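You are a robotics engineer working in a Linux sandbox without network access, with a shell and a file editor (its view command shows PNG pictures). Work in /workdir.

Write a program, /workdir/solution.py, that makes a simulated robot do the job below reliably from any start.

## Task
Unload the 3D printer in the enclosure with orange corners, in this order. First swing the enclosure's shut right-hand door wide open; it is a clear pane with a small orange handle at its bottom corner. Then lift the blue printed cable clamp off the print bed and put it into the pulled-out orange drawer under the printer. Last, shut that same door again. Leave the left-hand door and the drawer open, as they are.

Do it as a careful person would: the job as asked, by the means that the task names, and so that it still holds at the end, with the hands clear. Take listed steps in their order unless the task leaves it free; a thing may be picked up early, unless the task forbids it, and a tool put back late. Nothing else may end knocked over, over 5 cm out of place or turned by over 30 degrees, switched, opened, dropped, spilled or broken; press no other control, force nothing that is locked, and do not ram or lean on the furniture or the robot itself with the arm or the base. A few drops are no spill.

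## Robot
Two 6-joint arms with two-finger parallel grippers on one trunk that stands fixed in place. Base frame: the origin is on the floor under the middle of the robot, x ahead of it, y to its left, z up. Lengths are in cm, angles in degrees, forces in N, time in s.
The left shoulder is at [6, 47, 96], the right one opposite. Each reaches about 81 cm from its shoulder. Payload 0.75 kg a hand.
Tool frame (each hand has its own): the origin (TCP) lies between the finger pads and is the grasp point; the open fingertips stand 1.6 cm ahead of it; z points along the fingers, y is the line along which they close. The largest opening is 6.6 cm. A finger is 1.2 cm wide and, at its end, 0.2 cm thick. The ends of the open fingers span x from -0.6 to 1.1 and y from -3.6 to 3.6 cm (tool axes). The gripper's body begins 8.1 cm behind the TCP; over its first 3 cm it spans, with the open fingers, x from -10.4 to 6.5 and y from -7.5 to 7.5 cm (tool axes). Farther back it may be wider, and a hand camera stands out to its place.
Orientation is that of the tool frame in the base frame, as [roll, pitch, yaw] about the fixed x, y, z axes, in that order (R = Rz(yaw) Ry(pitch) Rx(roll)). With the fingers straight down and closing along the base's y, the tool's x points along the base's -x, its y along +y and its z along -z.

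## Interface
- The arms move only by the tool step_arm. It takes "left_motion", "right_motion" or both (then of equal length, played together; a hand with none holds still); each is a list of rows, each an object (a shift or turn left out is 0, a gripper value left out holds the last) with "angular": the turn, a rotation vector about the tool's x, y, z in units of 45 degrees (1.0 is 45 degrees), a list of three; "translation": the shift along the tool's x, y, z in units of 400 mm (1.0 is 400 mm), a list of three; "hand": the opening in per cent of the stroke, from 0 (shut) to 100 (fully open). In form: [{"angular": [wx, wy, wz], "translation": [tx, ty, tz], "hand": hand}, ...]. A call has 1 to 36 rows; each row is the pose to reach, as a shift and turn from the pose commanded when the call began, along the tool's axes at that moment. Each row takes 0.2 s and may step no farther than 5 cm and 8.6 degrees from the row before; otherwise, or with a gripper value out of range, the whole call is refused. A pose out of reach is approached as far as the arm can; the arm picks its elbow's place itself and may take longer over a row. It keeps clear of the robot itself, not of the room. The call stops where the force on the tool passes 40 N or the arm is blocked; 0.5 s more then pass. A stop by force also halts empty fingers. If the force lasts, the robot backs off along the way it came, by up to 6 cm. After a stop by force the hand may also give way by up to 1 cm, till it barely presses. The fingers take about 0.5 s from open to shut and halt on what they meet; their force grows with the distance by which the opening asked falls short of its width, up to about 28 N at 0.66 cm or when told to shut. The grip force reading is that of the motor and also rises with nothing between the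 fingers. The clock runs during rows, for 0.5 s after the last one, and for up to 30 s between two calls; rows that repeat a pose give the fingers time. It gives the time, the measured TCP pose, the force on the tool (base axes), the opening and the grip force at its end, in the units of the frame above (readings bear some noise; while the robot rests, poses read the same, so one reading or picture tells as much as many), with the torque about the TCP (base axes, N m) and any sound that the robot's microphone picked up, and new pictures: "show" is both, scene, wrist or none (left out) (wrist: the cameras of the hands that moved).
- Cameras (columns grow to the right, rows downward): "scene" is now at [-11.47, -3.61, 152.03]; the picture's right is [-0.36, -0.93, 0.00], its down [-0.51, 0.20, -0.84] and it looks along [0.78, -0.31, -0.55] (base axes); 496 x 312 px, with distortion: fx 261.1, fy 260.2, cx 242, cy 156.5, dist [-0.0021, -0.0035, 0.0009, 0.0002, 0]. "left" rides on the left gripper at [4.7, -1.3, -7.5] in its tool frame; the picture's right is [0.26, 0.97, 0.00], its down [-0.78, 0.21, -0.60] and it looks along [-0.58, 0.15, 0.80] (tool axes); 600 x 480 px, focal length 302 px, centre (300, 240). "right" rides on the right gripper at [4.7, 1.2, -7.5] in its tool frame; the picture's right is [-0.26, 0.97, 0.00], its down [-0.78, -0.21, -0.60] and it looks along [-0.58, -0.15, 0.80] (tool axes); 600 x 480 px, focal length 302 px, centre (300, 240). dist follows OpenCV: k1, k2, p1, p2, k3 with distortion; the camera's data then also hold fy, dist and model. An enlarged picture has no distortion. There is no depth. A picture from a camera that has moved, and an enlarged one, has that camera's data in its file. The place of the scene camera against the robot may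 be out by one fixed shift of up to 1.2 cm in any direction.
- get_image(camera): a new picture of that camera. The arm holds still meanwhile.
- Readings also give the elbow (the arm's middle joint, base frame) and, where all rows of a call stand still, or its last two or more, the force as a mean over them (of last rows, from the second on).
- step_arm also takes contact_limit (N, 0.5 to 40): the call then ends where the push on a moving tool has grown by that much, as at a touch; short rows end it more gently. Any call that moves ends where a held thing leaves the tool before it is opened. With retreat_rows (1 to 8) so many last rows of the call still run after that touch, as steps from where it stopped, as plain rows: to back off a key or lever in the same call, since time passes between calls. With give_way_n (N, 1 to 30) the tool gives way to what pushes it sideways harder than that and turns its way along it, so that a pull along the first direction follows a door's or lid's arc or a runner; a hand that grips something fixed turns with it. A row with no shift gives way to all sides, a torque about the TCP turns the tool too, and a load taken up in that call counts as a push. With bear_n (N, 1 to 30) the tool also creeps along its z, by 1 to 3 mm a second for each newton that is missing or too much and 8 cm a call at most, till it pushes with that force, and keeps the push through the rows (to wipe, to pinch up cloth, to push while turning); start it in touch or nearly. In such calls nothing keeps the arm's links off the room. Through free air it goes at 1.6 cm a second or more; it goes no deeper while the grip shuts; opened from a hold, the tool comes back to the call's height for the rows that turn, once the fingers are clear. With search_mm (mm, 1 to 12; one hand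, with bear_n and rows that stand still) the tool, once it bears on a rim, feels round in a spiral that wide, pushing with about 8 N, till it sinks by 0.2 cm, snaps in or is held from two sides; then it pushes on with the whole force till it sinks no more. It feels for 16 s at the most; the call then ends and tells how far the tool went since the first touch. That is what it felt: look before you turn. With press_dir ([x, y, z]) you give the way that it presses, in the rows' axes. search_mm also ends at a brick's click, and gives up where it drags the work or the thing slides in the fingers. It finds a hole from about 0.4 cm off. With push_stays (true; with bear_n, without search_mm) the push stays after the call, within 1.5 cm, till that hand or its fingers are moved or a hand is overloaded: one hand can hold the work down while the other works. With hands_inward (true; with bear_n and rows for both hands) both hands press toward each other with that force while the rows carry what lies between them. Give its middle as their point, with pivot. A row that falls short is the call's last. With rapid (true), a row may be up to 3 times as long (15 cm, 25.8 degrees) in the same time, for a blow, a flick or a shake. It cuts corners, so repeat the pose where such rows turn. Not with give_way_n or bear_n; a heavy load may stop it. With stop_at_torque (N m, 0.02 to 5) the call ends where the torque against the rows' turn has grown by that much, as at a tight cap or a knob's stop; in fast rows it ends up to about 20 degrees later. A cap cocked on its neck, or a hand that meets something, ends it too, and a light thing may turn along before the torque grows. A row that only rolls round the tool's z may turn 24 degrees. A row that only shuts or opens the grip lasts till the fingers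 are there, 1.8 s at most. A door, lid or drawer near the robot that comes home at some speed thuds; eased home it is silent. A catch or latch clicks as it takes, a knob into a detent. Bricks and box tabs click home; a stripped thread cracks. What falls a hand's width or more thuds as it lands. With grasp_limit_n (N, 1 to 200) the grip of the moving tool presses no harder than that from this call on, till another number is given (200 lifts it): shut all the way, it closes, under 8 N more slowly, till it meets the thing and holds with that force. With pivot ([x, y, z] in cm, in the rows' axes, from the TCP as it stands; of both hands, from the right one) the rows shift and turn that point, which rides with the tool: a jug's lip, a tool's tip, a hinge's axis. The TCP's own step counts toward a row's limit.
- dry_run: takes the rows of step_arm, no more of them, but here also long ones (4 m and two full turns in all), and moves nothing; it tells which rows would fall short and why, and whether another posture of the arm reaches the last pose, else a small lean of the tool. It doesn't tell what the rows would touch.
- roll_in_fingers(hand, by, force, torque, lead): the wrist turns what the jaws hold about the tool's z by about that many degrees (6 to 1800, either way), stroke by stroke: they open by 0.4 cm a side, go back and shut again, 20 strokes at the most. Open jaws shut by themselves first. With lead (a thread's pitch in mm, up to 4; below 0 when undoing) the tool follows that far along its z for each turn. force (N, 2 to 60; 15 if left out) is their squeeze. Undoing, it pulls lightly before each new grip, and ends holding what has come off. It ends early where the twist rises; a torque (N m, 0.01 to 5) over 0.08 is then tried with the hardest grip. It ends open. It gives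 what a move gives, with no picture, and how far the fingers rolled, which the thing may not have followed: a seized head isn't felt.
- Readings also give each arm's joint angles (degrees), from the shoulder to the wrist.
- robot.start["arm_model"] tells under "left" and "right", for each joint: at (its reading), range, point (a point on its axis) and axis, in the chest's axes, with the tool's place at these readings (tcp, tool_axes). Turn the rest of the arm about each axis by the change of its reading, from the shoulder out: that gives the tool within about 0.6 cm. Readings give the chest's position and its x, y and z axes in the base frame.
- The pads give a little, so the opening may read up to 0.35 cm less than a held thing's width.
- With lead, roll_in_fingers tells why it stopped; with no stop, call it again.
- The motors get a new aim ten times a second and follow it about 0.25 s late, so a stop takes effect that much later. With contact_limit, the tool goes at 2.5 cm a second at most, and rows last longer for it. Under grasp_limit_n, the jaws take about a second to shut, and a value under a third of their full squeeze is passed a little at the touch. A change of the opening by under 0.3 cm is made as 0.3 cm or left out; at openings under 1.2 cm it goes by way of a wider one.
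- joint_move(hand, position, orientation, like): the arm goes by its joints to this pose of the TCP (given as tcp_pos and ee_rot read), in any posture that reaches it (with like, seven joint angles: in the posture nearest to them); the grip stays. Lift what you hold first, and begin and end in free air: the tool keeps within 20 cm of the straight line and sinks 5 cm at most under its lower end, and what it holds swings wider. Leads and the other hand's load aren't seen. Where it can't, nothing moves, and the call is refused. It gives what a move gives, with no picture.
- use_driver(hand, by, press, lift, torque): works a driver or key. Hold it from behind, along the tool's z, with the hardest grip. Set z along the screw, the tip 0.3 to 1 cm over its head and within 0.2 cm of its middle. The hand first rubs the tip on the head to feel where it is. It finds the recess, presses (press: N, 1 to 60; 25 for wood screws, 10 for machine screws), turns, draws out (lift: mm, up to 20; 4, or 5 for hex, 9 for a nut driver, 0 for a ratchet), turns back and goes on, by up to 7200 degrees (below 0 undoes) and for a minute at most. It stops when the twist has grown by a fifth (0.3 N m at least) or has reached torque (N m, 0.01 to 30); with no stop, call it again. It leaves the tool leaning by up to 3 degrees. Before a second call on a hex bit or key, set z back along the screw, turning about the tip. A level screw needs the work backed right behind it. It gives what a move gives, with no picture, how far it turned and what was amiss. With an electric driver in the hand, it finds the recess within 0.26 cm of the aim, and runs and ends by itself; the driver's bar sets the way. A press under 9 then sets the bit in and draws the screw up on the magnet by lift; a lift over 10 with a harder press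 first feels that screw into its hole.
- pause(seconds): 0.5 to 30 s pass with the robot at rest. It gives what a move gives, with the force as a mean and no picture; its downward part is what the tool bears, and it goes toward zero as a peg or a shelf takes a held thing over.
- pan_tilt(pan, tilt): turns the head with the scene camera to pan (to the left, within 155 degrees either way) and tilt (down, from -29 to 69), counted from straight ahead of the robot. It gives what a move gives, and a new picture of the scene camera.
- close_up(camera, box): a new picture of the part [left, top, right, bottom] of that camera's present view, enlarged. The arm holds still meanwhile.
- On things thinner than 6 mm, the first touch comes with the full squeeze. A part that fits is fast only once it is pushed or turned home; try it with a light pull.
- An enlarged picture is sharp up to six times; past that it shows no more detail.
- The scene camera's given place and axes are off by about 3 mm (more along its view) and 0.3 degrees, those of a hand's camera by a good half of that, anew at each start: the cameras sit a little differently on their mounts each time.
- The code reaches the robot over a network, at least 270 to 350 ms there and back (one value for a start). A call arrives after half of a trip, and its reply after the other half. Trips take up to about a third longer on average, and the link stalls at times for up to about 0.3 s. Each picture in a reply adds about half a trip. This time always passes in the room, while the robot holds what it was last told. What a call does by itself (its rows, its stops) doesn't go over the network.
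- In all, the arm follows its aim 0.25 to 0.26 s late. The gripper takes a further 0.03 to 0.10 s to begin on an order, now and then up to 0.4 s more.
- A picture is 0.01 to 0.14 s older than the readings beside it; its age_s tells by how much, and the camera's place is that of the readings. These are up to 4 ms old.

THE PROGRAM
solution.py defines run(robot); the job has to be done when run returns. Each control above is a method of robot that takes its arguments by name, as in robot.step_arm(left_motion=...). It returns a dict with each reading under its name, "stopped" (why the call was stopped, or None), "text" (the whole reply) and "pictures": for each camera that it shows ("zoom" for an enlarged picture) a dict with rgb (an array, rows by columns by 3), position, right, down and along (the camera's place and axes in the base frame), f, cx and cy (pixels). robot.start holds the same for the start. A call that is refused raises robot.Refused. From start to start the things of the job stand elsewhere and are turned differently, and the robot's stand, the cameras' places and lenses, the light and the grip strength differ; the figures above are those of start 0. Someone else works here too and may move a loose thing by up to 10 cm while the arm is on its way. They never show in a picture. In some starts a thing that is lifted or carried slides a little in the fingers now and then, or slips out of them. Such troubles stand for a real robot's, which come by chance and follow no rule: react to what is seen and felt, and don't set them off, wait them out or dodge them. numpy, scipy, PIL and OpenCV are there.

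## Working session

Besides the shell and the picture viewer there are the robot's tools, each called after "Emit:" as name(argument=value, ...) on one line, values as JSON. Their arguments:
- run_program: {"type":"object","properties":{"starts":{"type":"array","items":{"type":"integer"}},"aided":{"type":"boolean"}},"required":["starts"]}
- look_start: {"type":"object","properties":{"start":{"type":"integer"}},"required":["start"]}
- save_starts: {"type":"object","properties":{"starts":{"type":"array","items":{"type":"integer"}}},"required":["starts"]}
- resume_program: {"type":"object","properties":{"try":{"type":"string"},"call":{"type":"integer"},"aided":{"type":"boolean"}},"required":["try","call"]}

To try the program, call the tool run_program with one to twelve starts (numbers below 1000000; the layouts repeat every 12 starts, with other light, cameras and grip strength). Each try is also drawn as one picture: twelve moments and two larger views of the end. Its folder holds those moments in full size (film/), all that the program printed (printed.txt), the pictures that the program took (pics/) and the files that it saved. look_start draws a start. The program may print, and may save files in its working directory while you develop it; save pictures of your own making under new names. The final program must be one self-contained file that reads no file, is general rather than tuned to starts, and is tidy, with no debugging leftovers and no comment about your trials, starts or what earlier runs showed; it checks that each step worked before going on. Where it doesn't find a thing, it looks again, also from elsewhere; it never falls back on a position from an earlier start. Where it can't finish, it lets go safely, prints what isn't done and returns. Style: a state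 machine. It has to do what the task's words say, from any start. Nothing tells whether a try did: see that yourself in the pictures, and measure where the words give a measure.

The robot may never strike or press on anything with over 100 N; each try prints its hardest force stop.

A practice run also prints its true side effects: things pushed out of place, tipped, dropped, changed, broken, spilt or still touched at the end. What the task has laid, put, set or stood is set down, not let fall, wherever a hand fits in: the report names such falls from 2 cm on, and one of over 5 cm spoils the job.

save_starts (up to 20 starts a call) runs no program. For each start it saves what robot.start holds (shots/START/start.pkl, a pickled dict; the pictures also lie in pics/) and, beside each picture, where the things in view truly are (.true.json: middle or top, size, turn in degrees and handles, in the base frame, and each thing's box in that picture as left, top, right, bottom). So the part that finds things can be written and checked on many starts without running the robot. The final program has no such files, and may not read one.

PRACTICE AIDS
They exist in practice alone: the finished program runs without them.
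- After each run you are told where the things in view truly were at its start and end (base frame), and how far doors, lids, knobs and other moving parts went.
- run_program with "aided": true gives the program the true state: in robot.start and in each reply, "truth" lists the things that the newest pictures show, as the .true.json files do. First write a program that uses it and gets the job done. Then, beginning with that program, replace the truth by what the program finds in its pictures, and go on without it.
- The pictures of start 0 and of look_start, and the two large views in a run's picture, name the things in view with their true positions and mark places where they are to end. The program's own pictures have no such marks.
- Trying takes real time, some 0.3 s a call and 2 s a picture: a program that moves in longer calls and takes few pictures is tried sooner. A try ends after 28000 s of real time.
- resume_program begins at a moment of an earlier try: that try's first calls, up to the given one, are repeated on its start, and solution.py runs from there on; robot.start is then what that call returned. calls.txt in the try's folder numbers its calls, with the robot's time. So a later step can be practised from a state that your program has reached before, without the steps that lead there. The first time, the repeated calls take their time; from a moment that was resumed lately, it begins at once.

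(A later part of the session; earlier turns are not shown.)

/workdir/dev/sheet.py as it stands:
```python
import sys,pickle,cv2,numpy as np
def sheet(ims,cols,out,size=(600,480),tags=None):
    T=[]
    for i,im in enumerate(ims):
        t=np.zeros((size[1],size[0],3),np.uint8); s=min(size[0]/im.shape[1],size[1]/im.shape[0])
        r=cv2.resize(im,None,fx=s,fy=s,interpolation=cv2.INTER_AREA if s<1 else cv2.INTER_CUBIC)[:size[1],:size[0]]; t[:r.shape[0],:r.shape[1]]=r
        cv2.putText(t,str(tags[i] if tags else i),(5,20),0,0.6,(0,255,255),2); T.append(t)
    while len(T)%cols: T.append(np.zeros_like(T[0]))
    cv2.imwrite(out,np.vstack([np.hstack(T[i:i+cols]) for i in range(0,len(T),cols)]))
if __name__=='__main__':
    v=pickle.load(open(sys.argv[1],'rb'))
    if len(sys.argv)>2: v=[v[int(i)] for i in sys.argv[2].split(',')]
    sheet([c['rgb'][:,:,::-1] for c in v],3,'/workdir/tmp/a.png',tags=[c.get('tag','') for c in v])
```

Emit:
run_program(starts=[7,8,4,5,6,0], aided=true)

```text
start 7: the program ran to its end; ended at 311 s after 100 calls; force stops 0; side effects: none; picture: runs/017_start7/film.png
truly, at the start (base frame, cm): orange enclosure right door middle [49.4, 1.1, 114.6], turned to 0.0 degrees (shut 0.0, open 130.0); blue cable clamp middle [60.2, 11.7, 100.5], turned 26.0 degrees; orange tool drawer middle [45.3, 2.6, 84.0], slid to 13.0 (shut 0.0, open 16.0); orange enclosure left door middle [39.1, 37.4, 114.6], turned to 105.0 degrees (shut 0.0, open 130.0); orange enclosure printer stop key middle [52.1, 6.2, 95.8], slid to -0.0 (shut 0.0, open 0.2); orange enclosure printer start key middle [53.6, 6.2, 97.4], slid to -0.0 (shut 0.0, open 0.2); orange enclosure printer dial middle [52.7, 18.4, 96.9], turned to -50.0 degrees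 (shut -50.0, open 50.0); black enclosure left door middle [44.3, -41.1, 123.0], turned to 99.0 degrees (shut 0.0, open 130.0); hex key middle [41.0, 2.8, 83.3], turned -86.0 degrees; stubby screwdriver middle [47.5, 2.8, 84.7], turned -95.0 degrees; orange enclosure power button middle [49.0, 37.7, 97.9], slid to -0.0 (shut 0.0, open 0.3); black enclosure power button middle [53.6, -40.0, 102.6], slid to -0.0 (shut 0.0, open 0.3); textured steel sheet middle [65.2, 9.9, 99.5], turned -90.0 degrees; orange enclosure print bed middle [66.0, 9.9, 98.9], slid to -15.0 (shut -15.0, open 5.0); pink nozzle label middle [56.4, -37.4, 136.6], turned -90.0 degrees
truly, at the end (base frame, cm): orange enclosure right door middle [49.4, 1.1, 114.6], turned to -0.0 degrees (shut 0.0, open 130.0); blue cable clamp middle [43.5, 1.3, 84.0], turned 27.0 degrees; orange tool drawer middle [45.3, 2.6, 84.0], slid to 13.0 (shut 0.0, open 16.0); orange enclosure left door middle [39.1, 37.4, 114.6], turned to 105.0 degrees (shut 0.0, open 130.0); black enclosure left door middle [44.3, -41.1, 123.0], turned to 99.0 degrees (shut 0.0, open 130.0); orange enclosure power button middle [49.0, 37.7, 97.9], slid to -0.0 (shut 0.0, open 0.3); black enclosure power button middle [53.6, -40.0, 102.6], slid to -0.0 (shut 0.0, open 0.3); black enclosure printer dial middle [56.8, -59.8, 101.4], turned to -50.0 degrees (shut -50.0, open 50.0); pink nozzle label middle [56.4, -37.4, 136.6], turned -90.0 degrees
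truly, parts that move: orange enclosure right door turns from 0 (shut) to 130 (open) degrees: 0 at the start, 0 to 126.8 on the way, -0 at the end; orange tool drawer slides from 0 (shut) to 160 (open) mm: 130 at the start, 130 to 130 on the way, 130 at the end; orange enclosure left door turns from 0 (shut) to 130 (open) degrees: 105 at the start, 105 to 105 on the way, 105 at the end; orange enclosure printer stop key slides from 0 (shut) to 2 (open) mm: -0 at the start, -0 to -0 on the way, -0 at the end; orange enclosure printer start key slides from 0 (shut) to 2 (open) mm: -0 at the start, -0 to -0 on the way, -0 at the end; orange enclosure printer dial turns from -50 (shut) to 50 (open) degrees: -50 at the start, -50 to -50 on the way, -50 at the end; black enclosure left door turns from 0 (shut) to 130 (open) degrees: 99 at the start, 99 to 99 on the way, 99 at the end; orange enclosure power button slides from 0 (shut) to 3 (open) mm: -0 at the start, -0 to -0 on the way, -0 at the end
310 Done: the clamp is in the drawer and the door is shut.

start 8: the program ran to its end; ended at 300 s after 99 calls; force stops 0; side effects: none; picture: runs/017_start8/film.png
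truly, at the start (base frame, cm): orange enclosure right door middle [44.4, -13.9, 114.6], turned to 0.0 degrees (shut 0.0, open 130.0); blue cable clamp middle [58.7, -0.5, 100.5], turned 58.0 degrees; orange tool drawer middle [40.3, -12.4, 84.0], slid to 13.0 (shut 0.0, open 16.0); orange enclosure left door middle [34.1, 22.4, 114.6], turned to 105.0 degrees (shut 0.0, open 130.0); black enclosure left door middle [39.3, -56.1, 123.0], turned to 99.0 degrees (shut 0.0, open 130.0); orange enclosure power button middle [44.0, 22.7, 97.9], slid to -0.0 (shut 0.0, open 0.3); black enclosure power button middle [48.6, -55.0, 102.6], slid to -0.0 (shut 0.0, open 0.3); pink nozzle label middle [51.4, -52.4, 136.6], turned -90.0 degrees; hex key middle [36.0, -12.2, 83.3], turned -86.0 degrees; stubby screwdriver middle [42.5, -12.2, 84.7], turned -95.0 degrees; filament feed tube middle [70.3, -20.2, 129.8]; orange enclosure printer dial middle [47.7, 3.4, 96.9], turned to -50.0 degrees (shut -50.0, open 50.0); textured steel sheet middle [60.2, -5.1, 99.5], turned -90.0 degrees
truly, at the end (base frame, cm): orange enclosure right door middle [44.4, -13.9, 114.6], turned to -0.0 degrees (shut 0.0, open 130.0); blue cable clamp middle [38.2, -12.1, 84.0], turned 18.0 degrees; orange tool drawer middle [40.2, -12.4, 84.0], slid to 13.16 (shut 0.0, open 16.0); black enclosure left door middle [39.3, -56.1, 123.0], turned to 99.0 degrees (shut 0.0, open 130.0); orange enclosure left door middle [34.1, 22.4, 114.6], turned to 105.0 degrees (shut 0.0, open 130.0); black enclosure power button middle [48.6, -55.0, 102.6], slid to -0.0 (shut 0.0, open 0.3); orange enclosure power button middle [44.0, 22.7, 97.9], slid to -0.0 (shut 0.0, open 0.3); print spatula middle [52.3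, -51.1, 85.2], turned -90.0 degrees; yellow pliers middle [60.0, -51.4, 92.1], turned -90.0 degrees
truly, parts that move: orange enclosure right door turns from 0 (shut) to 130 (open) degrees: 0 at the start, 0 to 129.8 on the way, -0 at the end; orange tool drawer slides from 0 (shut) to 160 (open) mm: 130 at the start, 130 to 131.6 on the way, 131.6 at the end; orange enclosure left door turns from 0 (shut) to 130 (open) degrees: 105 at the start, 105 to 105 on the way, 105 at the end; black enclosure left door turns from 0 (shut) to 130 (open) degrees: 99 at the start, 99 to 99 on the way, 99 at the end; orange enclosure power button slides from 0 (shut) to 3 (open) mm: -0 at the start, -0 to -0 on the way, -0 at the end; black enclosure power button slides from 0 (shut) to 3 (open) mm: -0 at the start, -0 to -0 on the way, -0 at the end; orange enclosure printer dial turns from -50 (shut) to 50 (open) degrees: -50 at the start, -50 to -50 on the way, -50 at the end; black enclosure printer dial turns from -50 (shut) to 50 (open) degrees: -50 at the start, -50 to -50 on the way, -50 at the end
204 Setback in SWING_BACK: the right arm stopped in row 6 (right hand): the held thing left the tool; the commanded pose is now the measured one
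299 Done: the clamp is in the drawer and the door is shut.

start 4: the program ran to its end; ended at 258 s after 92 calls; force stops 0; side effects: none; picture: runs/017_start4/film.png
truly, at the start (base frame, cm): orange enclosure right door middle [44.4, 16.1, 114.6], turned to 0.0 degrees (shut 0.0, open 130.0); blue cable clamp middle [61.5, 33.4, 100.5], turned -154.0 degrees; orange tool drawer middle [40.3, 17.6, 84.0], slid to 13.0 (shut 0.0, open 16.0); black enclosure left door middle [39.3, -26.1, 123.0], turned to 99.0 degrees (shut 0.0, open 130.0); black enclosure right door middle [49.0, -62.0, 123.0], turned to 0.0 degrees (shut 0.0, open 130.0); black enclosure printer dial middle [51.9, -44.8, 101.4], turned to -50.0 degrees (shut -50.0, open 50.0); black enclosure printer stop key middle [51.3, -57.0, 100.3], slid to -0.0 (shut 0.0, open 0.2); black enclosure printer start key middle [52.8, -57.0, 101.9], slid to -0.0 (shut 0.0, open 0.2); orange enclosure printer start key middle [48.6, 21.2, 97.4], slid to -0.0 (shut 0.0, open 0.2); orange enclosure printer stop key middle [47.1, 21.2, 95.8], slid to -0.0 (shut 0.0, open 0.2); orange enclosure left door middle [34.1, 52.4, 114.6], turned to 105.0 degrees (shut 0.0, open 130.0); orange enclosure printer dial middle [47.7, 33.4, 96.9], turned to -50.0 degrees (shut -50.0, open 50.0); black enclosure power button middle [48.6, -25.0, 102.6], slid to -0.0 (shut 0.0, open 0.3); hex key middle [36.0, 17.8, 83.3], turned -86.0 degrees; stubby screwdriver middle [42.5, 17.8, 84.7], turned -95.0 degrees; textured steel sheet middle [60.2, 24.9, 99.5], turned -90.0 degrees
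truly, at the end (base frame, cm): orange enclosure right door middle [44.4, 16.1, 114.6], turned to 0.0 degrees (shut 0.0, open 130.0); blue cable clamp middle [38.3, 17.1, 84.0], turned -153.0 degrees; orange tool drawer middle [40.3, 17.6, 84.0], slid to 13.0 (shut 0.0, open 16.0); orange enclosure left door middle [34.1, 52.4, 114.6], turned to 105.0 degrees (shut 0.0, open 130.0); orange enclosure power button middle [44.0, 52.7, 97.9], slid to -0.0 (shut 0.0, open 0.3); black enclosure left door middle [39.3, -26.1, 123.0], turned to 99.0 degrees (shut 0.0, open 130.0); black enclosure printer dial middle [51.9, -44.8, 101.4], turned to -50.0 degrees (shut -50.0, open 50.0); orange enclosure printer dial middle [47.7, 33.4, 96.9], turned to -50.0 degrees (shut -50.0, open 50.0); black enclosure right door middle [49.0, -62.0, 123.0], turned to 0.0 degrees (shut 0.0, open 130.0); black enclosure printer stop key middle [51.3, -57.0, 100.3], slid to -0.0 (shut 0.0, open 0.2); black enclosure printer start key middle [52.8, -57.0, 101.9], slid to -0.0 (shut 0.0, open 0.2); black enclosure power button middle [48.6, -25.0, 102.6], slid to -0.0 (shut 0.0, open 0.3); hex key middle [36.0, 17.8, 83.3], turned -86.0 degrees; stubby screwdriver middle [42.5, 17.8, 84.7], turned -95.0 degrees; orange nozzle drawer middle [53.3, 35.5, 84.0], slid to 0.0 (shut 0.0, open 16.0)
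truly, parts that move: orange enclosure right door turns from 0 (shut) to 130 (open) degrees: 0 at the start, 0 to 130 on the way, 0 at the end; orange tool drawer slides from 0 (shut) to 160 (open) mm: 130 at the start, 130 to 130 on the way, 130 at the end; black enclosure left door turns from 0 (shut) to 130 (open) degrees: 99 at the start, 99 to 99 on the way, 99 at the end; black enclosure right door turns from 0 (shut) to 130 (open) degrees: 0 at the start, 0 to 0 on the way, 0 at the end; black enclosure printer dial turns from -50 (shut) to 50 (open) degrees: -50 at the start, -50 to -50 on the way, -50 at the end; black enclosure printer stop key slides from 0 (shut) to 2 (open) mm: -0 at the start, -0 to -0 on the way, -0 at the end; black enclosure printer start key slides from 0 (shut) to 2 (open) mm: -0 at the start, -0 to -0 on the way, -0 at the end; orange enclosure printer start key slides from 0 (shut) to 2 (open) mm: -0 at the start, -0 to -0 on the way, -0 at the end
257 Done: the clamp is in the drawer and the door is shut.

start 5: the program ran to its end; ended at 246 s after 89 calls; force stops 0; side effects: none; picture: runs/017_start5/film.png
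truly, at the start (base frame, cm): orange enclosure right door middle [49.4, -8.9, 114.6], turned to 0.0 degrees (shut 0.0, open 130.0); blue cable clamp middle [55.9, 6.4, 100.5], turned -127.0 degrees; orange tool drawer middle [45.3, -7.4, 84.0], slid to 13.0 (shut 0.0, open 16.0); orange enclosure left door middle [39.1, 27.4, 114.6], turned to 105.0 degrees (shut 0.0, open 130.0); orange enclosure power button middle [49.0, 27.7, 97.9], slid to -0.0 (shut 0.0, open 0.3); black enclosure left door middle [44.3, -51.1, 123.0], turned to 99.0 degrees (shut 0.0, open 130.0); hex key middle [41.0, -7.2, 83.3], turned -86.0 degrees; stubby screwdriver middle [47.5, -7.2, 84.7], turned -95.0 degrees; black enclosure power button middle [53.6, -50.0, 102.6], slid to -0.0 (shut 0.0, open 0.3); orange enclosure printer dial middle [52.7, 8.4, 96.9], turned to -50.0 degrees (shut -50.0, open 50.0); pink nozzle label middle [56.4, -47.4, 136.6], turned -90.0 degrees
truly, at the end (base frame, cm): orange enclosure right door middle [49.4, -8.9, 114.6], turned to -0.0 degrees (shut 0.0, open 130.0); blue cable clamp middle [43.1, -8.2, 84.0], turned -160.0 degrees; orange tool drawer middle [45.0, -7.4, 84.0], slid to 13.29 (shut 0.0, open 16.0); black enclosure left door middle [44.3, -51.1, 123.0], turned to 99.0 degrees (shut 0.0, open 130.0); orange enclosure left door middle [39.1, 27.4, 114.6], turned to 105.0 degrees (shut 0.0, open 130.0); black enclosure power button middle [53.6, -50.0, 102.6], slid to -0.0 (shut 0.0, open 0.3); orange enclosure power button middle [49.0, 27.7, 97.9], slid to -0.0 (shut 0.0, open 0.3); black enclosure printer dial middle [56.8, -69.8, 101.4], turned to -50.0 degrees (shut -50.0, open 50.0)
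truly, parts that move: orange enclosure right door turns from 0 (shut) to 130 (open) degrees: 0 at the start, 0 to 126.5 on the way, -0 at the end; orange tool drawer slides from 0 (shut) to 160 (open) mm: 130 at the start, 130 to 132.9 on the way, 132.9 at the end; orange enclosure left door turns from 0 (shut) to 130 (open) degrees: 105 at the start, 105 to 105 on the way, 105 at the end; orange enclosure power button slides from 0 (shut) to 3 (open) mm: -0 at the start, -0 to -0 on the way, -0 at the end; black enclosure left door turns from 0 (shut) to 130 (open) degrees: 99 at the start, 99 to 99 on the way, 99 at the end; black enclosure power button slides from 0 (shut) to 3 (open) mm: -0 at the start, -0 to -0 on the way, -0 at the end; orange enclosure printer dial turns from -50 (shut) to 50 (open) degrees: -50 at the start, -50 to -50 on the way, -50 at the end; black enclosure printer dial turns from -50 (shut) to 50 (open) degrees: -50 at the start, -50 to -50 on the way, -50 at the end
245 Done: the clamp is in the drawer and the door is shut.

start 6: the program ran to its end; ended at 237 s after 87 calls; force stops 1, the hardest at 40 N; side effects: none; picture: runs/017_start6/film.png
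truly, at the start (base frame, cm): orange enclosure right door middle [49.4, -3.9, 114.6], turned to 0.0 degrees (shut 0.0, open 130.0); blue cable clamp middle [60.0, 3.2, 100.5], turned -66.0 degrees; orange tool drawer middle [45.3, -2.4, 84.0], slid to 13.0 (shut 0.0, open 16.0); orange enclosure left door middle [39.1, 32.4, 114.6], turned to 105.0 degrees (shut 0.0, open 130.0); orange enclosure power button middle [49.0, 32.7, 97.9], slid to -0.0 (shut 0.0, open 0.3); black enclosure left door middle [44.3, -46.1, 123.0], turned to 99.0 degrees (shut 0.0, open 130.0); black enclosure power button middle [53.6, -45.0, 102.6], slid to -0.0 (shut 0.0, open 0.3); hex key middle [41.0, -2.2, 83.3], turned -86.0 degrees; pink nozzle label middle [56.4, -42.4, 136.6], turned -90.0 degrees; stubby screwdriver middle [47.5, -2.2, 84.7], turned -95.0 degrees; orange enclosure printer dial middle [52.7, 13.4, 96.9], turned to -50.0 degrees (shut -50.0, open 50.0)
truly, at the end (base frame, cm): orange enclosure right door middle [49.4, -3.9, 114.6], turned to -0.0 degrees (shut 0.0, open 130.0); blue cable clamp middle [44.1, 1.3, 84.0], turned -25.0 degrees; orange tool drawer middle [45.3, -2.4, 84.0], slid to 13.0 (shut 0.0, open 16.0); orange enclosure left door middle [39.1, 32.4, 114.6], turned to 105.0 degrees (shut 0.0, open 130.0); black enclosure left door middle [44.3, -46.1, 123.0], turned to 99.0 degrees (shut 0.0, open 130.0); black enclosure power button middle [53.6, -45.0, 102.6], slid to -0.0 (shut 0.0, open 0.3); orange enclosure power button middle [49.0, 32.7, 97.9], slid to -0.0 (shut 0.0, open 0.3); black enclosure printer dial middle [56.9, -64.8, 101.4], turned to -50.0 degrees (shut -50.0, open 50.0); pink nozzle label middle [56.4, -42.4, 136.6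], turned -90.0 degrees
truly, parts that move: orange enclosure right door turns from 0 (shut) to 130 (open) degrees: 0 at the start, 0 to 127 on the way, -0 at the end; orange tool drawer slides from 0 (shut) to 160 (open) mm: 130 at the start, 130 to 130 on the way, 130 at the end; orange enclosure left door turns from 0 (shut) to 130 (open) degrees: 105 at the start, 105 to 105 on the way, 105 at the end; orange enclosure power button slides from 0 (shut) to 3 (open) mm: -0 at the start, -0 to -0 on the way, -0 at the end; black enclosure left door turns from 0 (shut) to 130 (open) degrees: 99 at the start, 99 to 99 on the way, 99 at the end; black enclosure power button slides from 0 (shut) to 3 (open) mm: -0 at the start, -0 to -0 on the way, -0 at the end; orange enclosure printer dial turns from -50 (shut) to 50 (open) degrees: -50 at the start, -50 to -50 on the way, -50 at the end; black enclosure printer dial turns from -50 (shut) to 50 (open) degrees: -50 at the start, -50 to -50 on the way, -50 at the end
236 Done: the clamp is in the drawer and the door is shut.

start 0: the program ran to its end; ended at 297 s after 117 calls; force stops 0; side effects: none; picture: runs/017_start0/film.png
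truly, at the start (base frame, cm): orange enclosure right door middle [54.4, -8.9, 114.6], turned to 0.0 degrees (shut 0.0, open 130.0); blue cable clamp middle [63.0, 4.1, 100.5], turned -105.0 degrees; orange tool drawer middle [50.3, -7.4, 84.0], slid to 13.0 (shut 0.0, open 16.0); orange enclosure left door middle [44.1, 27.4, 114.6], turned to 105.0 degrees (shut 0.0, open 130.0); orange enclosure power button middle [54.0, 27.7, 97.9], slid to -0.0 (shut 0.0, open 0.3); black enclosure left door middle [49.3, -51.1, 123.0], turned to 99.0 degrees (shut 0.0, open 130.0); hex key middle [46.0, -7.2, 83.3], turned -86.0 degrees; stubby screwdriver middle [52.5, -7.2, 84.7], turned -95.0 degrees
truly, at the end (base frame, cm): orange enclosure right door middle [54.4, -8.9, 114.6], turned to -0.0 degrees (shut 0.0, open 130.0); blue cable clamp middle [47.6, -7.3, 84.0], turned -163.0 degrees; orange tool drawer middle [49.5, -7.4, 84.0], slid to 13.79 (shut 0.0, open 16.0); black enclosure left door middle [49.3, -51.1, 123.0], turned to 99.0 degrees (shut 0.0, open 130.0); orange enclosure left door middle [44.1, 27.4, 114.6], turned to 105.0 degrees (shut 0.0, open 130.0); black enclosure power button middle [58.6, -50.0, 102.6], slid to -0.0 (shut 0.0, open 0.3); orange enclosure power button middle [54.0, 27.7, 97.9], slid to -0.0 (shut 0.0, open 0.3)
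truly, parts that move: orange enclosure right door turns from 0 (shut) to 130 (open) degrees: 0 at the start, 0 to 129.3 on the way, -0 at the end; orange tool drawer slides from 0 (shut) to 160 (open) mm: 130 at the start, 130 to 137.9 on the way, 137.9 at the end; orange enclosure left door turns from 0 (shut) to 130 (open) degrees: 105 at the start, 105 to 105 on the way, 105 at the end; orange enclosure power button slides from 0 (shut) to 3 (open) mm: -0 at the start, -0 to -0 on the way, -0 at the end; black enclosure left door turns from 0 (shut) to 130 (open) degrees: 99 at the start, 99 to 99 on the way, 99 at the end; orange enclosure printer stop key slides from 0 (shut) to 2 (open) mm: -0 at the start, -0 to -0 on the way, -0 at the end; orange enclosure printer start key slides from 0 (shut) to 2 (open) mm: -0 at the start, -0 to -0 on the way, -0 at the end; orange enclosure printer dial turns from -50 (shut) to 50 (open) degrees: -50 at the start, -50 to -50 on the way, -50 at the end
131 Setback in STOW_CLAMP: the clamp has slipped out of the fingers
215 Setback in SWING_BACK: the right arm stopped in row 7 (right hand): the held thing left the tool; the commanded pose is now the measured one
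297 Done: the clamp is in the drawer and the door is shut.
```

```bash
cd /workdir/runs; sed -n '/== FIND_CLAMP/,$p' 017_start0/log.txt | grep -v "fit .*\[0. 0. 0. 0. 0. 0.\]" | sed 's/ trim=\[[^]]*\]//' | cut -c1-190 | head -120
```

```text
  101 == FIND_CLAMP  TRUE clamp [ 8.6 23.7  7.5] yaw -15 tilt 0 door 128.9
  101   sightings 15 [array([ 8.11, 23.81,  6.5 ]), array([35.95,  2.01,  0.  ])]
  101   fit 16 [ 0.49 -0.09  0.   -0.    0.    2.93] 66 0.52
  101   clamp [  8.11  23.81   6.5  160.  ] -> [  8.6   23.72   6.5  162.93] overlap 0.74 -> 0.86  TRUE clamp [ 8.6 23.7  7.5] yaw -15 tilt 0 door 128.9
  101   setting 17 -13.01
  101 == PICK_CLAMP  TRUE clamp [ 8.6 23.7  7.5] yaw -15 tilt 0 door 128.9
  101   grasp left score 1.2 gap 1.9 skew 4 dip 36
  101   grasp right score -0.2 gap 2.2 skew 40 dip 20
  101   place [ -6.51  12.75  -9.9  -72.  ] score 2.9 gap 1.3 dip 60 tilt 24 cpu 0.8
  101   route 11 len 149 gap 3.3 cpu 0.4
  115   l p=[-7.81 19.78  9.39] miss=[ 0.19 -0.22 -0.61] e=59 up=1 F=[-12.  21.  -4.] w=6.6 
  115   fit 18 [-0.01 -0.21  0.    0.07  0.04 -0.39] 14 0.11
  115   fit 19 [ 1.6   0.78 -0.19  4.01  0.36  0.69] 116 0.81
  115   calib site [ 54.52 -19.62  92.81   0.18] off [-0.48 -0.3  -0.02 -1.43 -2.41 -1.58] mount [ 0.06 -0.02 -0.3  -0.03 -0.02 -0.03] chi 21.7
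  117   grip 5.3 -> 5.3
  117   route 2 len 18 gap 3.0 cpu 0.0
  119   l p=[ 3.95 24.76 13.07] miss=[-0.1  -0.12  0.02] e=49 up=1 F=[-20.  20.  -7.] w=5.3 
  119   fit 22 [-0.04 -0.18  0.65 -0.    0.    0.41] 36 0.54
  119   clamp [  8.6   23.72   6.5  162.93] -> [  8.56  23.54   7.15 163.34] overlap 0.59 -> 0.70  TRUE clamp [ 8.6 23.7  7.5] yaw -15 tilt 0 door 128.9
  122   l p=[ 5.29 24.6  11.28] miss=[0.19 0.18 0.03] e=46 up=1 F=[-20.  21.  -6.] w=5.3 
  123   l p=[ 5.16 24.53 11.42] miss=[0.07 0.1  0.17] e=47 up=0 F=[ 16. -15.  -0.] w=5.3 
  123   fit 25 [-0.13  0.06  0.04 -0.   -0.    0.65] 39 0.56
  123   clamp [  8.56  23.54   7.15 163.34] -> [  8.43  23.6    7.19 163.99] overlap 0.68 -> 0.68  TRUE clamp [ 8.6 23.7  7.5] yaw -15 tilt 0 door 128.9
  125   l p=[ 5.73 24.18  9.13] miss=[-0.11 -0.08 -0.14] e=47 up=1 F=[ 4. -6.  8.] w=5.3 T
  127   grip 0 -> 2.4
  129 STOP stopped in row 6 (left hand): the held thing left the tool; the commanded pose is now the measured one
  129   l p=[ 4.08 24.49 12.23] miss=[ 0.22 -0.19 -1.51] e=46 up=0 F=[ 3. -2.  2.] w=0.0 
  131   l p=[ 3.82 24.64 13.1 ] miss=[-0.05 -0.04 -0.64] e=48 up=0 F=[ 23. -24.   5.] w=0.0 
  131 == STOW_CLAMP  TRUE clamp [ 7.6 23.9  7.5] yaw -10 tilt 0 door 128.9
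  131 PRINT Setback in STOW_CLAMP: the clamp has slipped out of the fingers
  131 == RECOVER  TRUE clamp [ 7.6 23.9  7.5] yaw -10 tilt 0 door 128.9
  134   grip 1.5 -> 1.5
  134   setting 26 127.36
  134   fit 27 [-0.01  0.   -0.03  0.   -0.    0.22] 34 0.65
  134   door 127.6  TRUE clamp [ 7.6 23.9  7.5] yaw -10 tilt 0 door 128.9
  134   route 9 len 166 gap 3.2 cpu 0.4
  144   l p=[-33.72  66.77  19.55] miss=[-0.07  0.03  0.35] e=114 up=0 F=[ 6. -2.  9.] w=1.5 
  144   setting 28 127.38
  144   fit 29 [-0.01  0.   -0.03  0.   -0.    0.22] 34 0.67
  144   door 127.6  TRUE clamp [ 7.6 23.9  7.5] yaw -10 tilt 0 door 128.9
  144 == FIND_CLAMP  TRUE clamp [ 7.6 23.9  7.5] yaw -10 tilt 0 door 128.9
  144   sightings 30 [array([ 7.04, 23.95,  6.5 ]), array([35.77,  1.84,  0.  ])]
  144   fit 31 [ 0.49 -0.04  0.   -0.    0.01 -1.8 ] 66 0.53
  144   clamp [  7.04  23.95   6.5  170.  ] -> [  7.53  23.91   6.5  168.2 ] overlap 0.78 -> 0.87  TRUE clamp [ 7.6 23.9  7.5] yaw -10 tilt 0 door 128.9
  144   setting 32 -13.0
  144 == PICK_CLAMP  TRUE clamp [ 7.6 23.9  7.5] yaw -10 tilt 0 door 128.9
  144   grasp left score 1.4 gap 2.1 skew 0 dip 44
  144   grasp right score -0.0 gap 2.2 skew 32 dip 20
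  144   place [ -6.5   12.75  -9.9  -72.  ] score 3.1 gap 1.1 dip 56 tilt 12 cpu 0.6
  150   grip 5.0 -> 5.0
  150   route 12 len 147 gap 2.7 cpu 0.2
  159   l p=[ 3.54 24.61 13.62] miss=[ 0.28 -0.19  0.23] e=33 up=1 F=[ 0. -1.  6.] w=5.0 
  159   fit 35 [ 0.33 -0.42  0.43  0.    0.   -0.9 ] 36 0.51
  159   clamp [  7.53  23.91   6.5  168.2 ] -> [  7.86  23.49   6.93 167.3 ] overlap 0.50 -> 0.74  TRUE clamp [ 7.6 23.9  7.5] yaw -10 tilt 0 door 128.9
  162   l p=[ 4.45 24.27 10.8 ] miss=[-0.12  0.04 -0.41] e=34 up=1 F=[-15.  14.  -4.] w=5.0 
  163   l p=[ 4.53 24.2  10.8 ] miss=[-0.04 -0.03 -0.42] e=33 up=1 F=[-16.  16.  -6.] w=5.0 
  164   l p=[ 4.72 24.51 13.15] miss=[0.15 0.28 1.93] e=27 up=0 F=[-12.  12. -10.] w=5.0 
  167   l p=[ 4.48 24.27 10.36] miss=[-0.09  0.03 -0.86] e=35 up=0 F=[ 16. -15.   4.] w=5.0 
  167   fit 36 [ 0.3  -0.34  0.36 -0.27 -0.38 -0.51] 48 0.87
  167   calib site [ 54.69 -19.85  92.88  -0.27] off [-0.5   0.07 -0.19 -0.62 -2.47 -1.83] mount [ 0.02 -0.08 -0.46  0.03 -0.1  -0.09] chi 32.5
  167   fit 37 [-0.08  0.38 -0.37 -0.    0.   -0.32] 27 0.42
  167   clamp [  7.86  23.49   6.93 167.3 ] -> [  7.79  23.88   6.56 166.98] overlap 0.47 -> 0.67  TRUE clamp [ 7.6 23.9  7.5] yaw -10 tilt 0 door 128.9
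  169   l p=[ 5.03 24.53  8.4 ] miss=[-0.26  0.07 -0.31] e=34 up=1 F=[-25.  23.  -7.] w=5.0 T
  171   grip 0 -> 2.39
  173   l p=[ 3.62 24.64 12.79] miss=[ 0.08 -0.22 -0.66] e=26 up=0 F=[ 1.  1. -8.] w=2.39 
  173 == STOW_CLAMP  TRUE clamp [ 6.1 24.1 11.8] yaw -11 tilt 0 door 128.9
  173   route 11 len 28 gap 2.6 cpu 0.1
  177   l p=[-7.29 15.09  0.57] miss=[-0.14  0.36  0.62] e=45 up=1 F=[ 6. -6.  6.] w=2.39 
  177   fit 38 [ 0.05  0.01  0.   -0.81 -1.66 -0.85] 88 0.68
  177   fit 39 [ 0.07  0.11 -0.04 -1.19 -1.78 -1.15] 92 0.71
  177   calib site [ 54.57 -19.58  92.2    0.06] off [-0.56  0.27  0.61 -0.11 -2.25 -3.35] mount [-0.09  0.09 -0.48  0.11 -0.27 -0.21] chi 53.2
  179   l p=[-6.95 14.78  0.22] miss=[0.2  0.05 0.27] e=47 up=0 F=[ 20. -20.   3.] w=2.39 
  181   l p=[-6.97 14.77  0.09] miss=[0.18 0.03 0.14] e=48 up=0 F=[ 20. -20.   3.] w=2.39 
  183   l p=[-7.16 14.88 -5.65] miss=[-0.01  0.15 -0.1 ] e=54 up=1 F=[ 2. -1.  6.] w=2.39 
  186   l p=[-6.99 14.84 -6.93] miss=[ 0.26 -0.19  0.77] e=55 up=1 F=[ 6. -5.  9.] w=2.39 T
  187   grip 3.8 -> 3.74
  190   l p=[-7.49 14.96 -2.25] miss=[-0.25 -0.07 -1.04] e=50 up=0 F=[-2.  3. -9.] w=3.8 
  191   l p=[-7.36 14.89 -1.27] miss=[-0.11 -0.14 -0.06] e=49 up=0 F=[ 15. -16.  -3.] w=3.8 
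  191 == FIND_CLAMP  TRUE clamp [-6.8 12.3 -9. ] yaw -73 tilt 0 door 128.9
  191   route 14 len 164 gap 3.2 cpu 0.4
  199   l p=[-33.75  66.64  20.84] miss=[0.08 0.02 1.03] e=113 up=0 F=[8. 3. 8.] w=3.8 
  199   sightings 40 [array([-6.61, 12.21, -9.9 ]), array([36.18,  2.  ,  0.  ])]
  199   fit 41 [-0.31  0.13 -0.   -0.   -0.    6.82] 55 0.43
  199   clamp [ -6.61  12.21  -9.9  100.  ] -> [ -6.92  12.33  -9.9  106.82] overlap 0.64 -> 0.64  TRUE clamp [-6.8 12.3 -9. ] yaw -73 tilt 0 door 128.9
  199 == SWING_BACK  TRUE clamp [-6.8 12.3 -9. ] yaw -73 tilt 0 door 128.9
  199   swing right [[-45.0, 5.0, 0.0, 6.0], [0.0, 5.0, 0.0, 6.0]] 2.14 cpu 0.5
  199   grip 6.6 -> 6.56
  199   route 9 len 104 gap 1.3 cpu 0.1
  207   r p=[-20.6  -16.01   6.05] miss=[0.32 0.1  0.05] e=159 up=1 F=[1. 2. 7.] w=6.56 
  210   r p=[-16.18 -12.44   5.97] miss=[-0.01  0.   -0.03] e=149 up=1 F=[-8. -7.  3.] w=6.56 
  213   grip 2.8 -> 3.1
  215 STOP stopped in row 7 (right hand): the held thing left the tool; the commanded pose is now the measured one
  215   r p=[-18.16  -9.6    6.  ] miss=[ -1.45 -21.3    0.  ] e=143 up=1 F=[ 1. -0. -1.] w=2.69 T
  215 PRINT Setback in SWING_BACK: the right arm stopped in row 7 (right hand): the held thing left the tool; the commanded pose is now the measured one
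  215 == RECOVER  TRUE clamp [-6.8 12.3 -9. ] yaw -73 tilt 0 door 119.5
  217   grip 4.2 -> 4.2
  220   r p=[-22.07  -8.95   7.16] miss=[-0.01 -0.15 -0.19] e=144 up=0 F=[ 6. 10. -7.] w=4.2 T
  220   setting 42 118.52
  220   fit 43 [-0.    0.01 -0.02 -0.   -0.   -0.85] 24 0.47
  220   door 118.5  TRUE clamp [-6.8 12.3 -9. ] yaw -73 tilt 0 door 119.5
  220   route 11 len 130 gap 1.9 cpu 0.2
  231   r p=[-33.7  -27.36  19.78] miss=[ 0.23  0.02 -0.03] e=115 up=0 F=[ 0.  4. -6.] w=4.2 
  231   setting 44 118.18
  231   fit 45 [-0.01  0.   -0.03  0.   -0.    0.09] 30 0.59
  231   door 118.3  TRUE clamp [-6.8 12.3 -9. ] yaw -73 tilt 0 door 119.5
  231 == SWING_BACK  TRUE clamp [-6.8 12.3 -9. ] yaw -73 tilt 0 door 119.5
  231   swing right [[-18.0, 15.0, 0.0, 10.0], [9.0, 15.0, 0.0, 10.0]] 2.28 cpu 0.5
  234   grip 6.6 -> 6.6
  234   route 15 len 92 gap 3.1 cpu 0.2
  240   r p=[-23.53 -12.71   9.94] miss=[-0.28 -0.2  -0.06] e=158 up=1 F=[-4.  2.  6.] w=6.6 
  244   r p=[-17.89  -9.5    9.95] miss=[ 0.07  0.17 -0.05] e=149 up=1 F=[-10.  -6.  -1.] w=6.6 
  245   grip 2.8 -> 2.81
  257   r p=[-16.82  11.77   9.52] miss=[-0.1   0.07 -0.48] e=77 up=1 F=[ -5. -19.   0.] w=2.81 T
  259   grip 6.6 -> 6.6
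  261   r p=[-21.7   15.15   9.53] miss=[-0.07  0.01 -0.47] e=69 up=1 F=[ -3. -21.  -1.] w=6.6 
  261   setting 46 55.37
  261   fit 47 [-0.   -0.    0.   -0.    0.    0.33] 18 0.86
  261   door 55.7  TRUE clamp [-6.8 12.3 -9. ] yaw -73 tilt 0 door 57.8
  261 == PRESS_HOME  TRUE clamp [-6.8 12.3 -9. ] yaw -73 tilt 0 door 57.8
  261   swing right [[-30.0, 15.0, -90.0, 4.0], [0.0, 15.0, -90.0, 4.0]] 2.26 cpu 0.1
```

View /workdir/runs/017_start0/film.png

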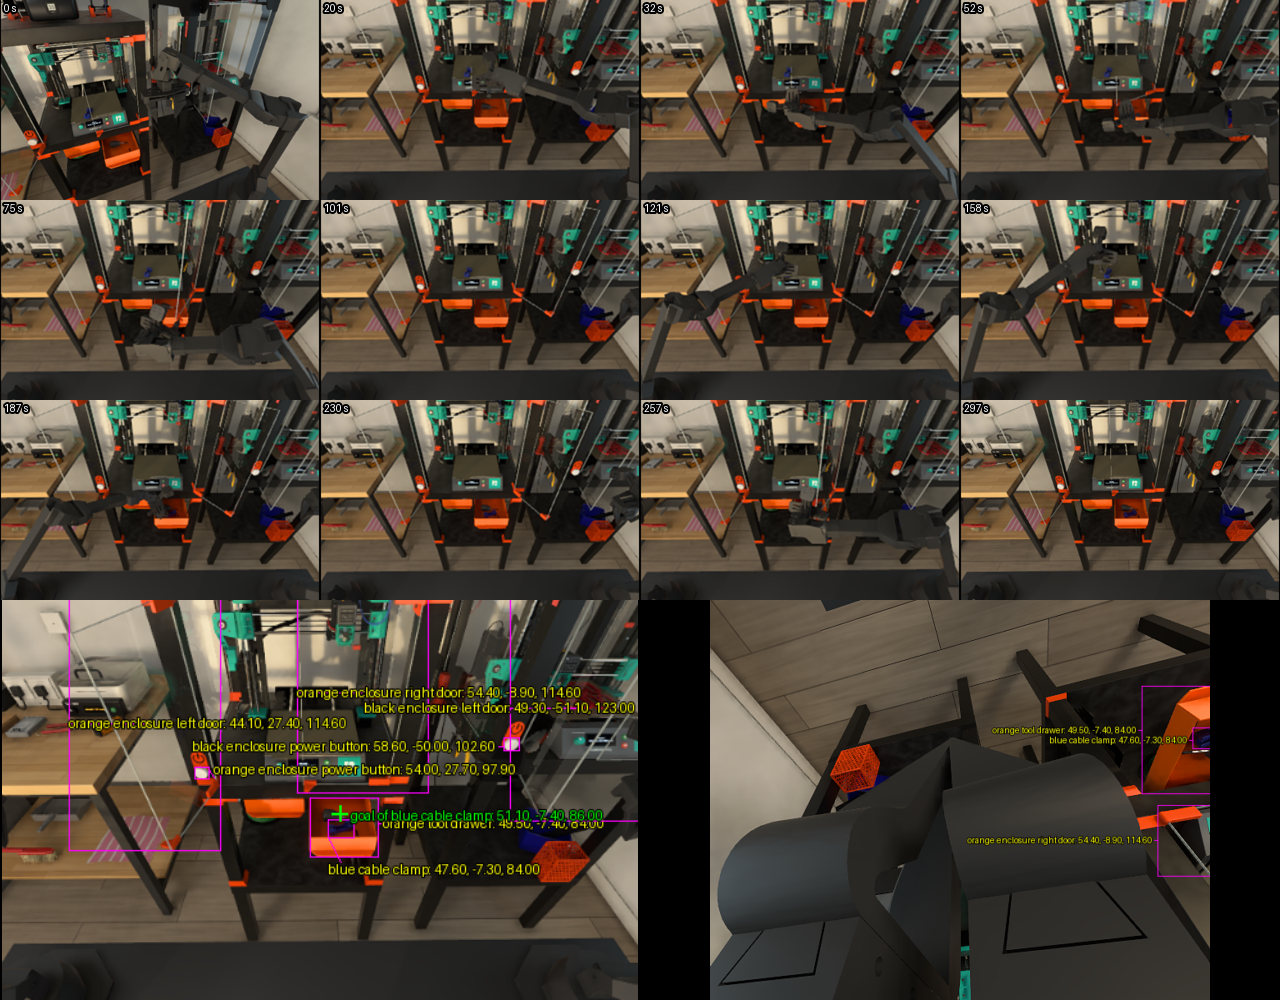

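```bash
cd /workdir/dev; python show.py 17:0 19,22,25,36,37,39; grep -h "calib" ../runs/017_start[45678]/log.txt | cut -c1-170
```

```text
   16   calib site [44.09  5.   92.87  0.09] off [-0.12  0.12 -0.01 -0.85  0.24  0.79] mount [-0.01 -0.    0.09  0.02 -0.02 -0.01] chi 1.4
   28   calib site [44.09  4.73 92.81 -0.22] off [ 0.11  0.25  0.12 -1.89 -0.17  1.81] mount [-0.01  0.07  0.22 -0.01  0.1   0.09] chi 4.9
   32   calib site [44.02  4.77 92.82 -0.35] off [ 0.18  0.25  0.08 -2.08 -0.1   2.22] mount [ 0.02  0.07  0.19 -0.04  0.07  0.06] chi 5.1
  153   calib site [43.68  5.02 92.29  0.16] off [-0.04  0.93  0.18 -2.7   0.45  1.7 ] mount [ 0.14  0.2   0.09  0.09 -0.19 -0.15] chi 48.7
   21   calib site [ 49.64 -19.61  93.19  -0.45] off [ 0.25 -0.09 -0.12 -0.79 -0.88  0.  ] mount [ 0.03  0.01 -0.07 -0.01 -0.   -0.01] chi 1.9
   28   calib site [ 49.69 -19.69  93.    -0.3 ] off [ 0.21 -0.25  0.05 -0.15 -1.27 -0.51] mount [-0.18  0.   -0.02 -0.05  0.01  0.03] chi 6.2
   30   calib site [ 49.72 -19.68  93.01  -0.25] off [ 0.19 -0.26  0.04 -0.11 -1.34 -0.57] mount [-0.17  0.02 -0.01 -0.05  0.03  0.04] chi 6.4
  117   calib site [ 49.53 -19.62  93.1   -0.19] off [ 0.26  0.16  0.01 -0.12 -0.72 -2.1 ] mount [-0.   -0.02  0.12  0.    0.01 -0.01] chi 8.1
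  138   calib site [ 49.07 -19.07  92.38   0.76] off [ 0.36  0.39  0.53 -1.34  0.56 -3.39] mount [-0.07  0.13 -0.17 -0.09 -0.34 -0.27] chi 52.5
   22   calib site [ 50.57 -15.13  93.     0.14] off [ 0.09 -0.07 -0.08 -2.59 -1.4  -0.76] mount [ 0.01  0.   -0.01 -0.02  0.01 -0.  ] chi 1.7
   29   calib site [ 50.68 -15.05  92.8    0.04] off [ 0.14 -0.05  0.07 -2.59 -1.44 -0.57] mount [-0.12  0.08  0.16 -0.03  0.02  0.03] chi 4.2
   32   calib site [ 50.6  -15.05  92.81  -0.05] off [ 0.17 -0.08  0.07 -2.4  -1.4  -0.6 ] mount [-0.11  0.07  0.14 -0.04  0.02  0.03] chi 4.3
  143   calib site [ 50.26 -15.19  92.61  -0.44] off [ 0.34  0.18  0.25 -3.12 -1.07  0.34] mount [-0.03  0.14 -0.03  0.08  0.08  0.07] chi 7.9
   39   calib site [ 49.64 -10.05  93.11  -0.1 ] off [-0.05 -0.11 -0.06 -0.93  0.56 -0.2 ] mount [ 0.01  0.02  0.02  0.   -0.01 -0.01] chi 0.6
   46   calib site [49.88 -9.91 92.87  0.08] off [-0.12 -0.05  0.12 -0.91  0.23 -0.39] mount [-0.07  0.06  0.1   0.03  0.05  0.04] chi 2.9
   53   calib site [49.82 -9.91 92.9   0.02] off [-0.11 -0.02  0.13 -1.    0.2  -0.29] mount [-0.05  0.06  0.08  0.01  0.04  0.03] chi 2.3
  155   calib site [49.79 -9.8  92.86  0.  ] off [-0.26  0.07 -0.16  0.82 -0.88 -1.09] mount [-0.07 -0.01 -0.03 -0.02  0.01  0.01] chi 3.9
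  174   calib site [49.25 -9.15 92.24  0.9 ] off [-0.46  0.7   0.17  1.24  0.66 -3.39] mount [-0.03  0.19 -0.36  0.2  -0.35 -0.29] chi 50.2
   22   calib site [ 44.27 -24.62  93.2    0.37] off [ 0.18 -0.15 -0.15  0.87 -0.38 -1.16] mount [ 0.03  0.03 -0.06  0.01  0.   -0.01] chi 1.8
   34   calib site [ 44.29 -24.37  93.01   0.15] off [ 0.23 -0.31  0.1   0.88 -0.73 -1.25] mount [ 0.16 -0.01  0.    0.02  0.   -0.03] chi 7.2
   41   calib site [ 44.27 -24.39  93.03   0.15] off [ 0.23 -0.38  0.07  1.   -0.68 -1.38] mount [ 0.14  0.01  0.01 -0.02 -0.03 -0.05] chi 7.6
  157   calib site [ 44.52 -24.19  93.18   0.28] off [ 0.16 -0.02 -0.22  0.61 -0.83 -1.34] mount [ 0.2  -0.12 -0.04 -0.02 -0.1  -0.12] chi 12.2
```

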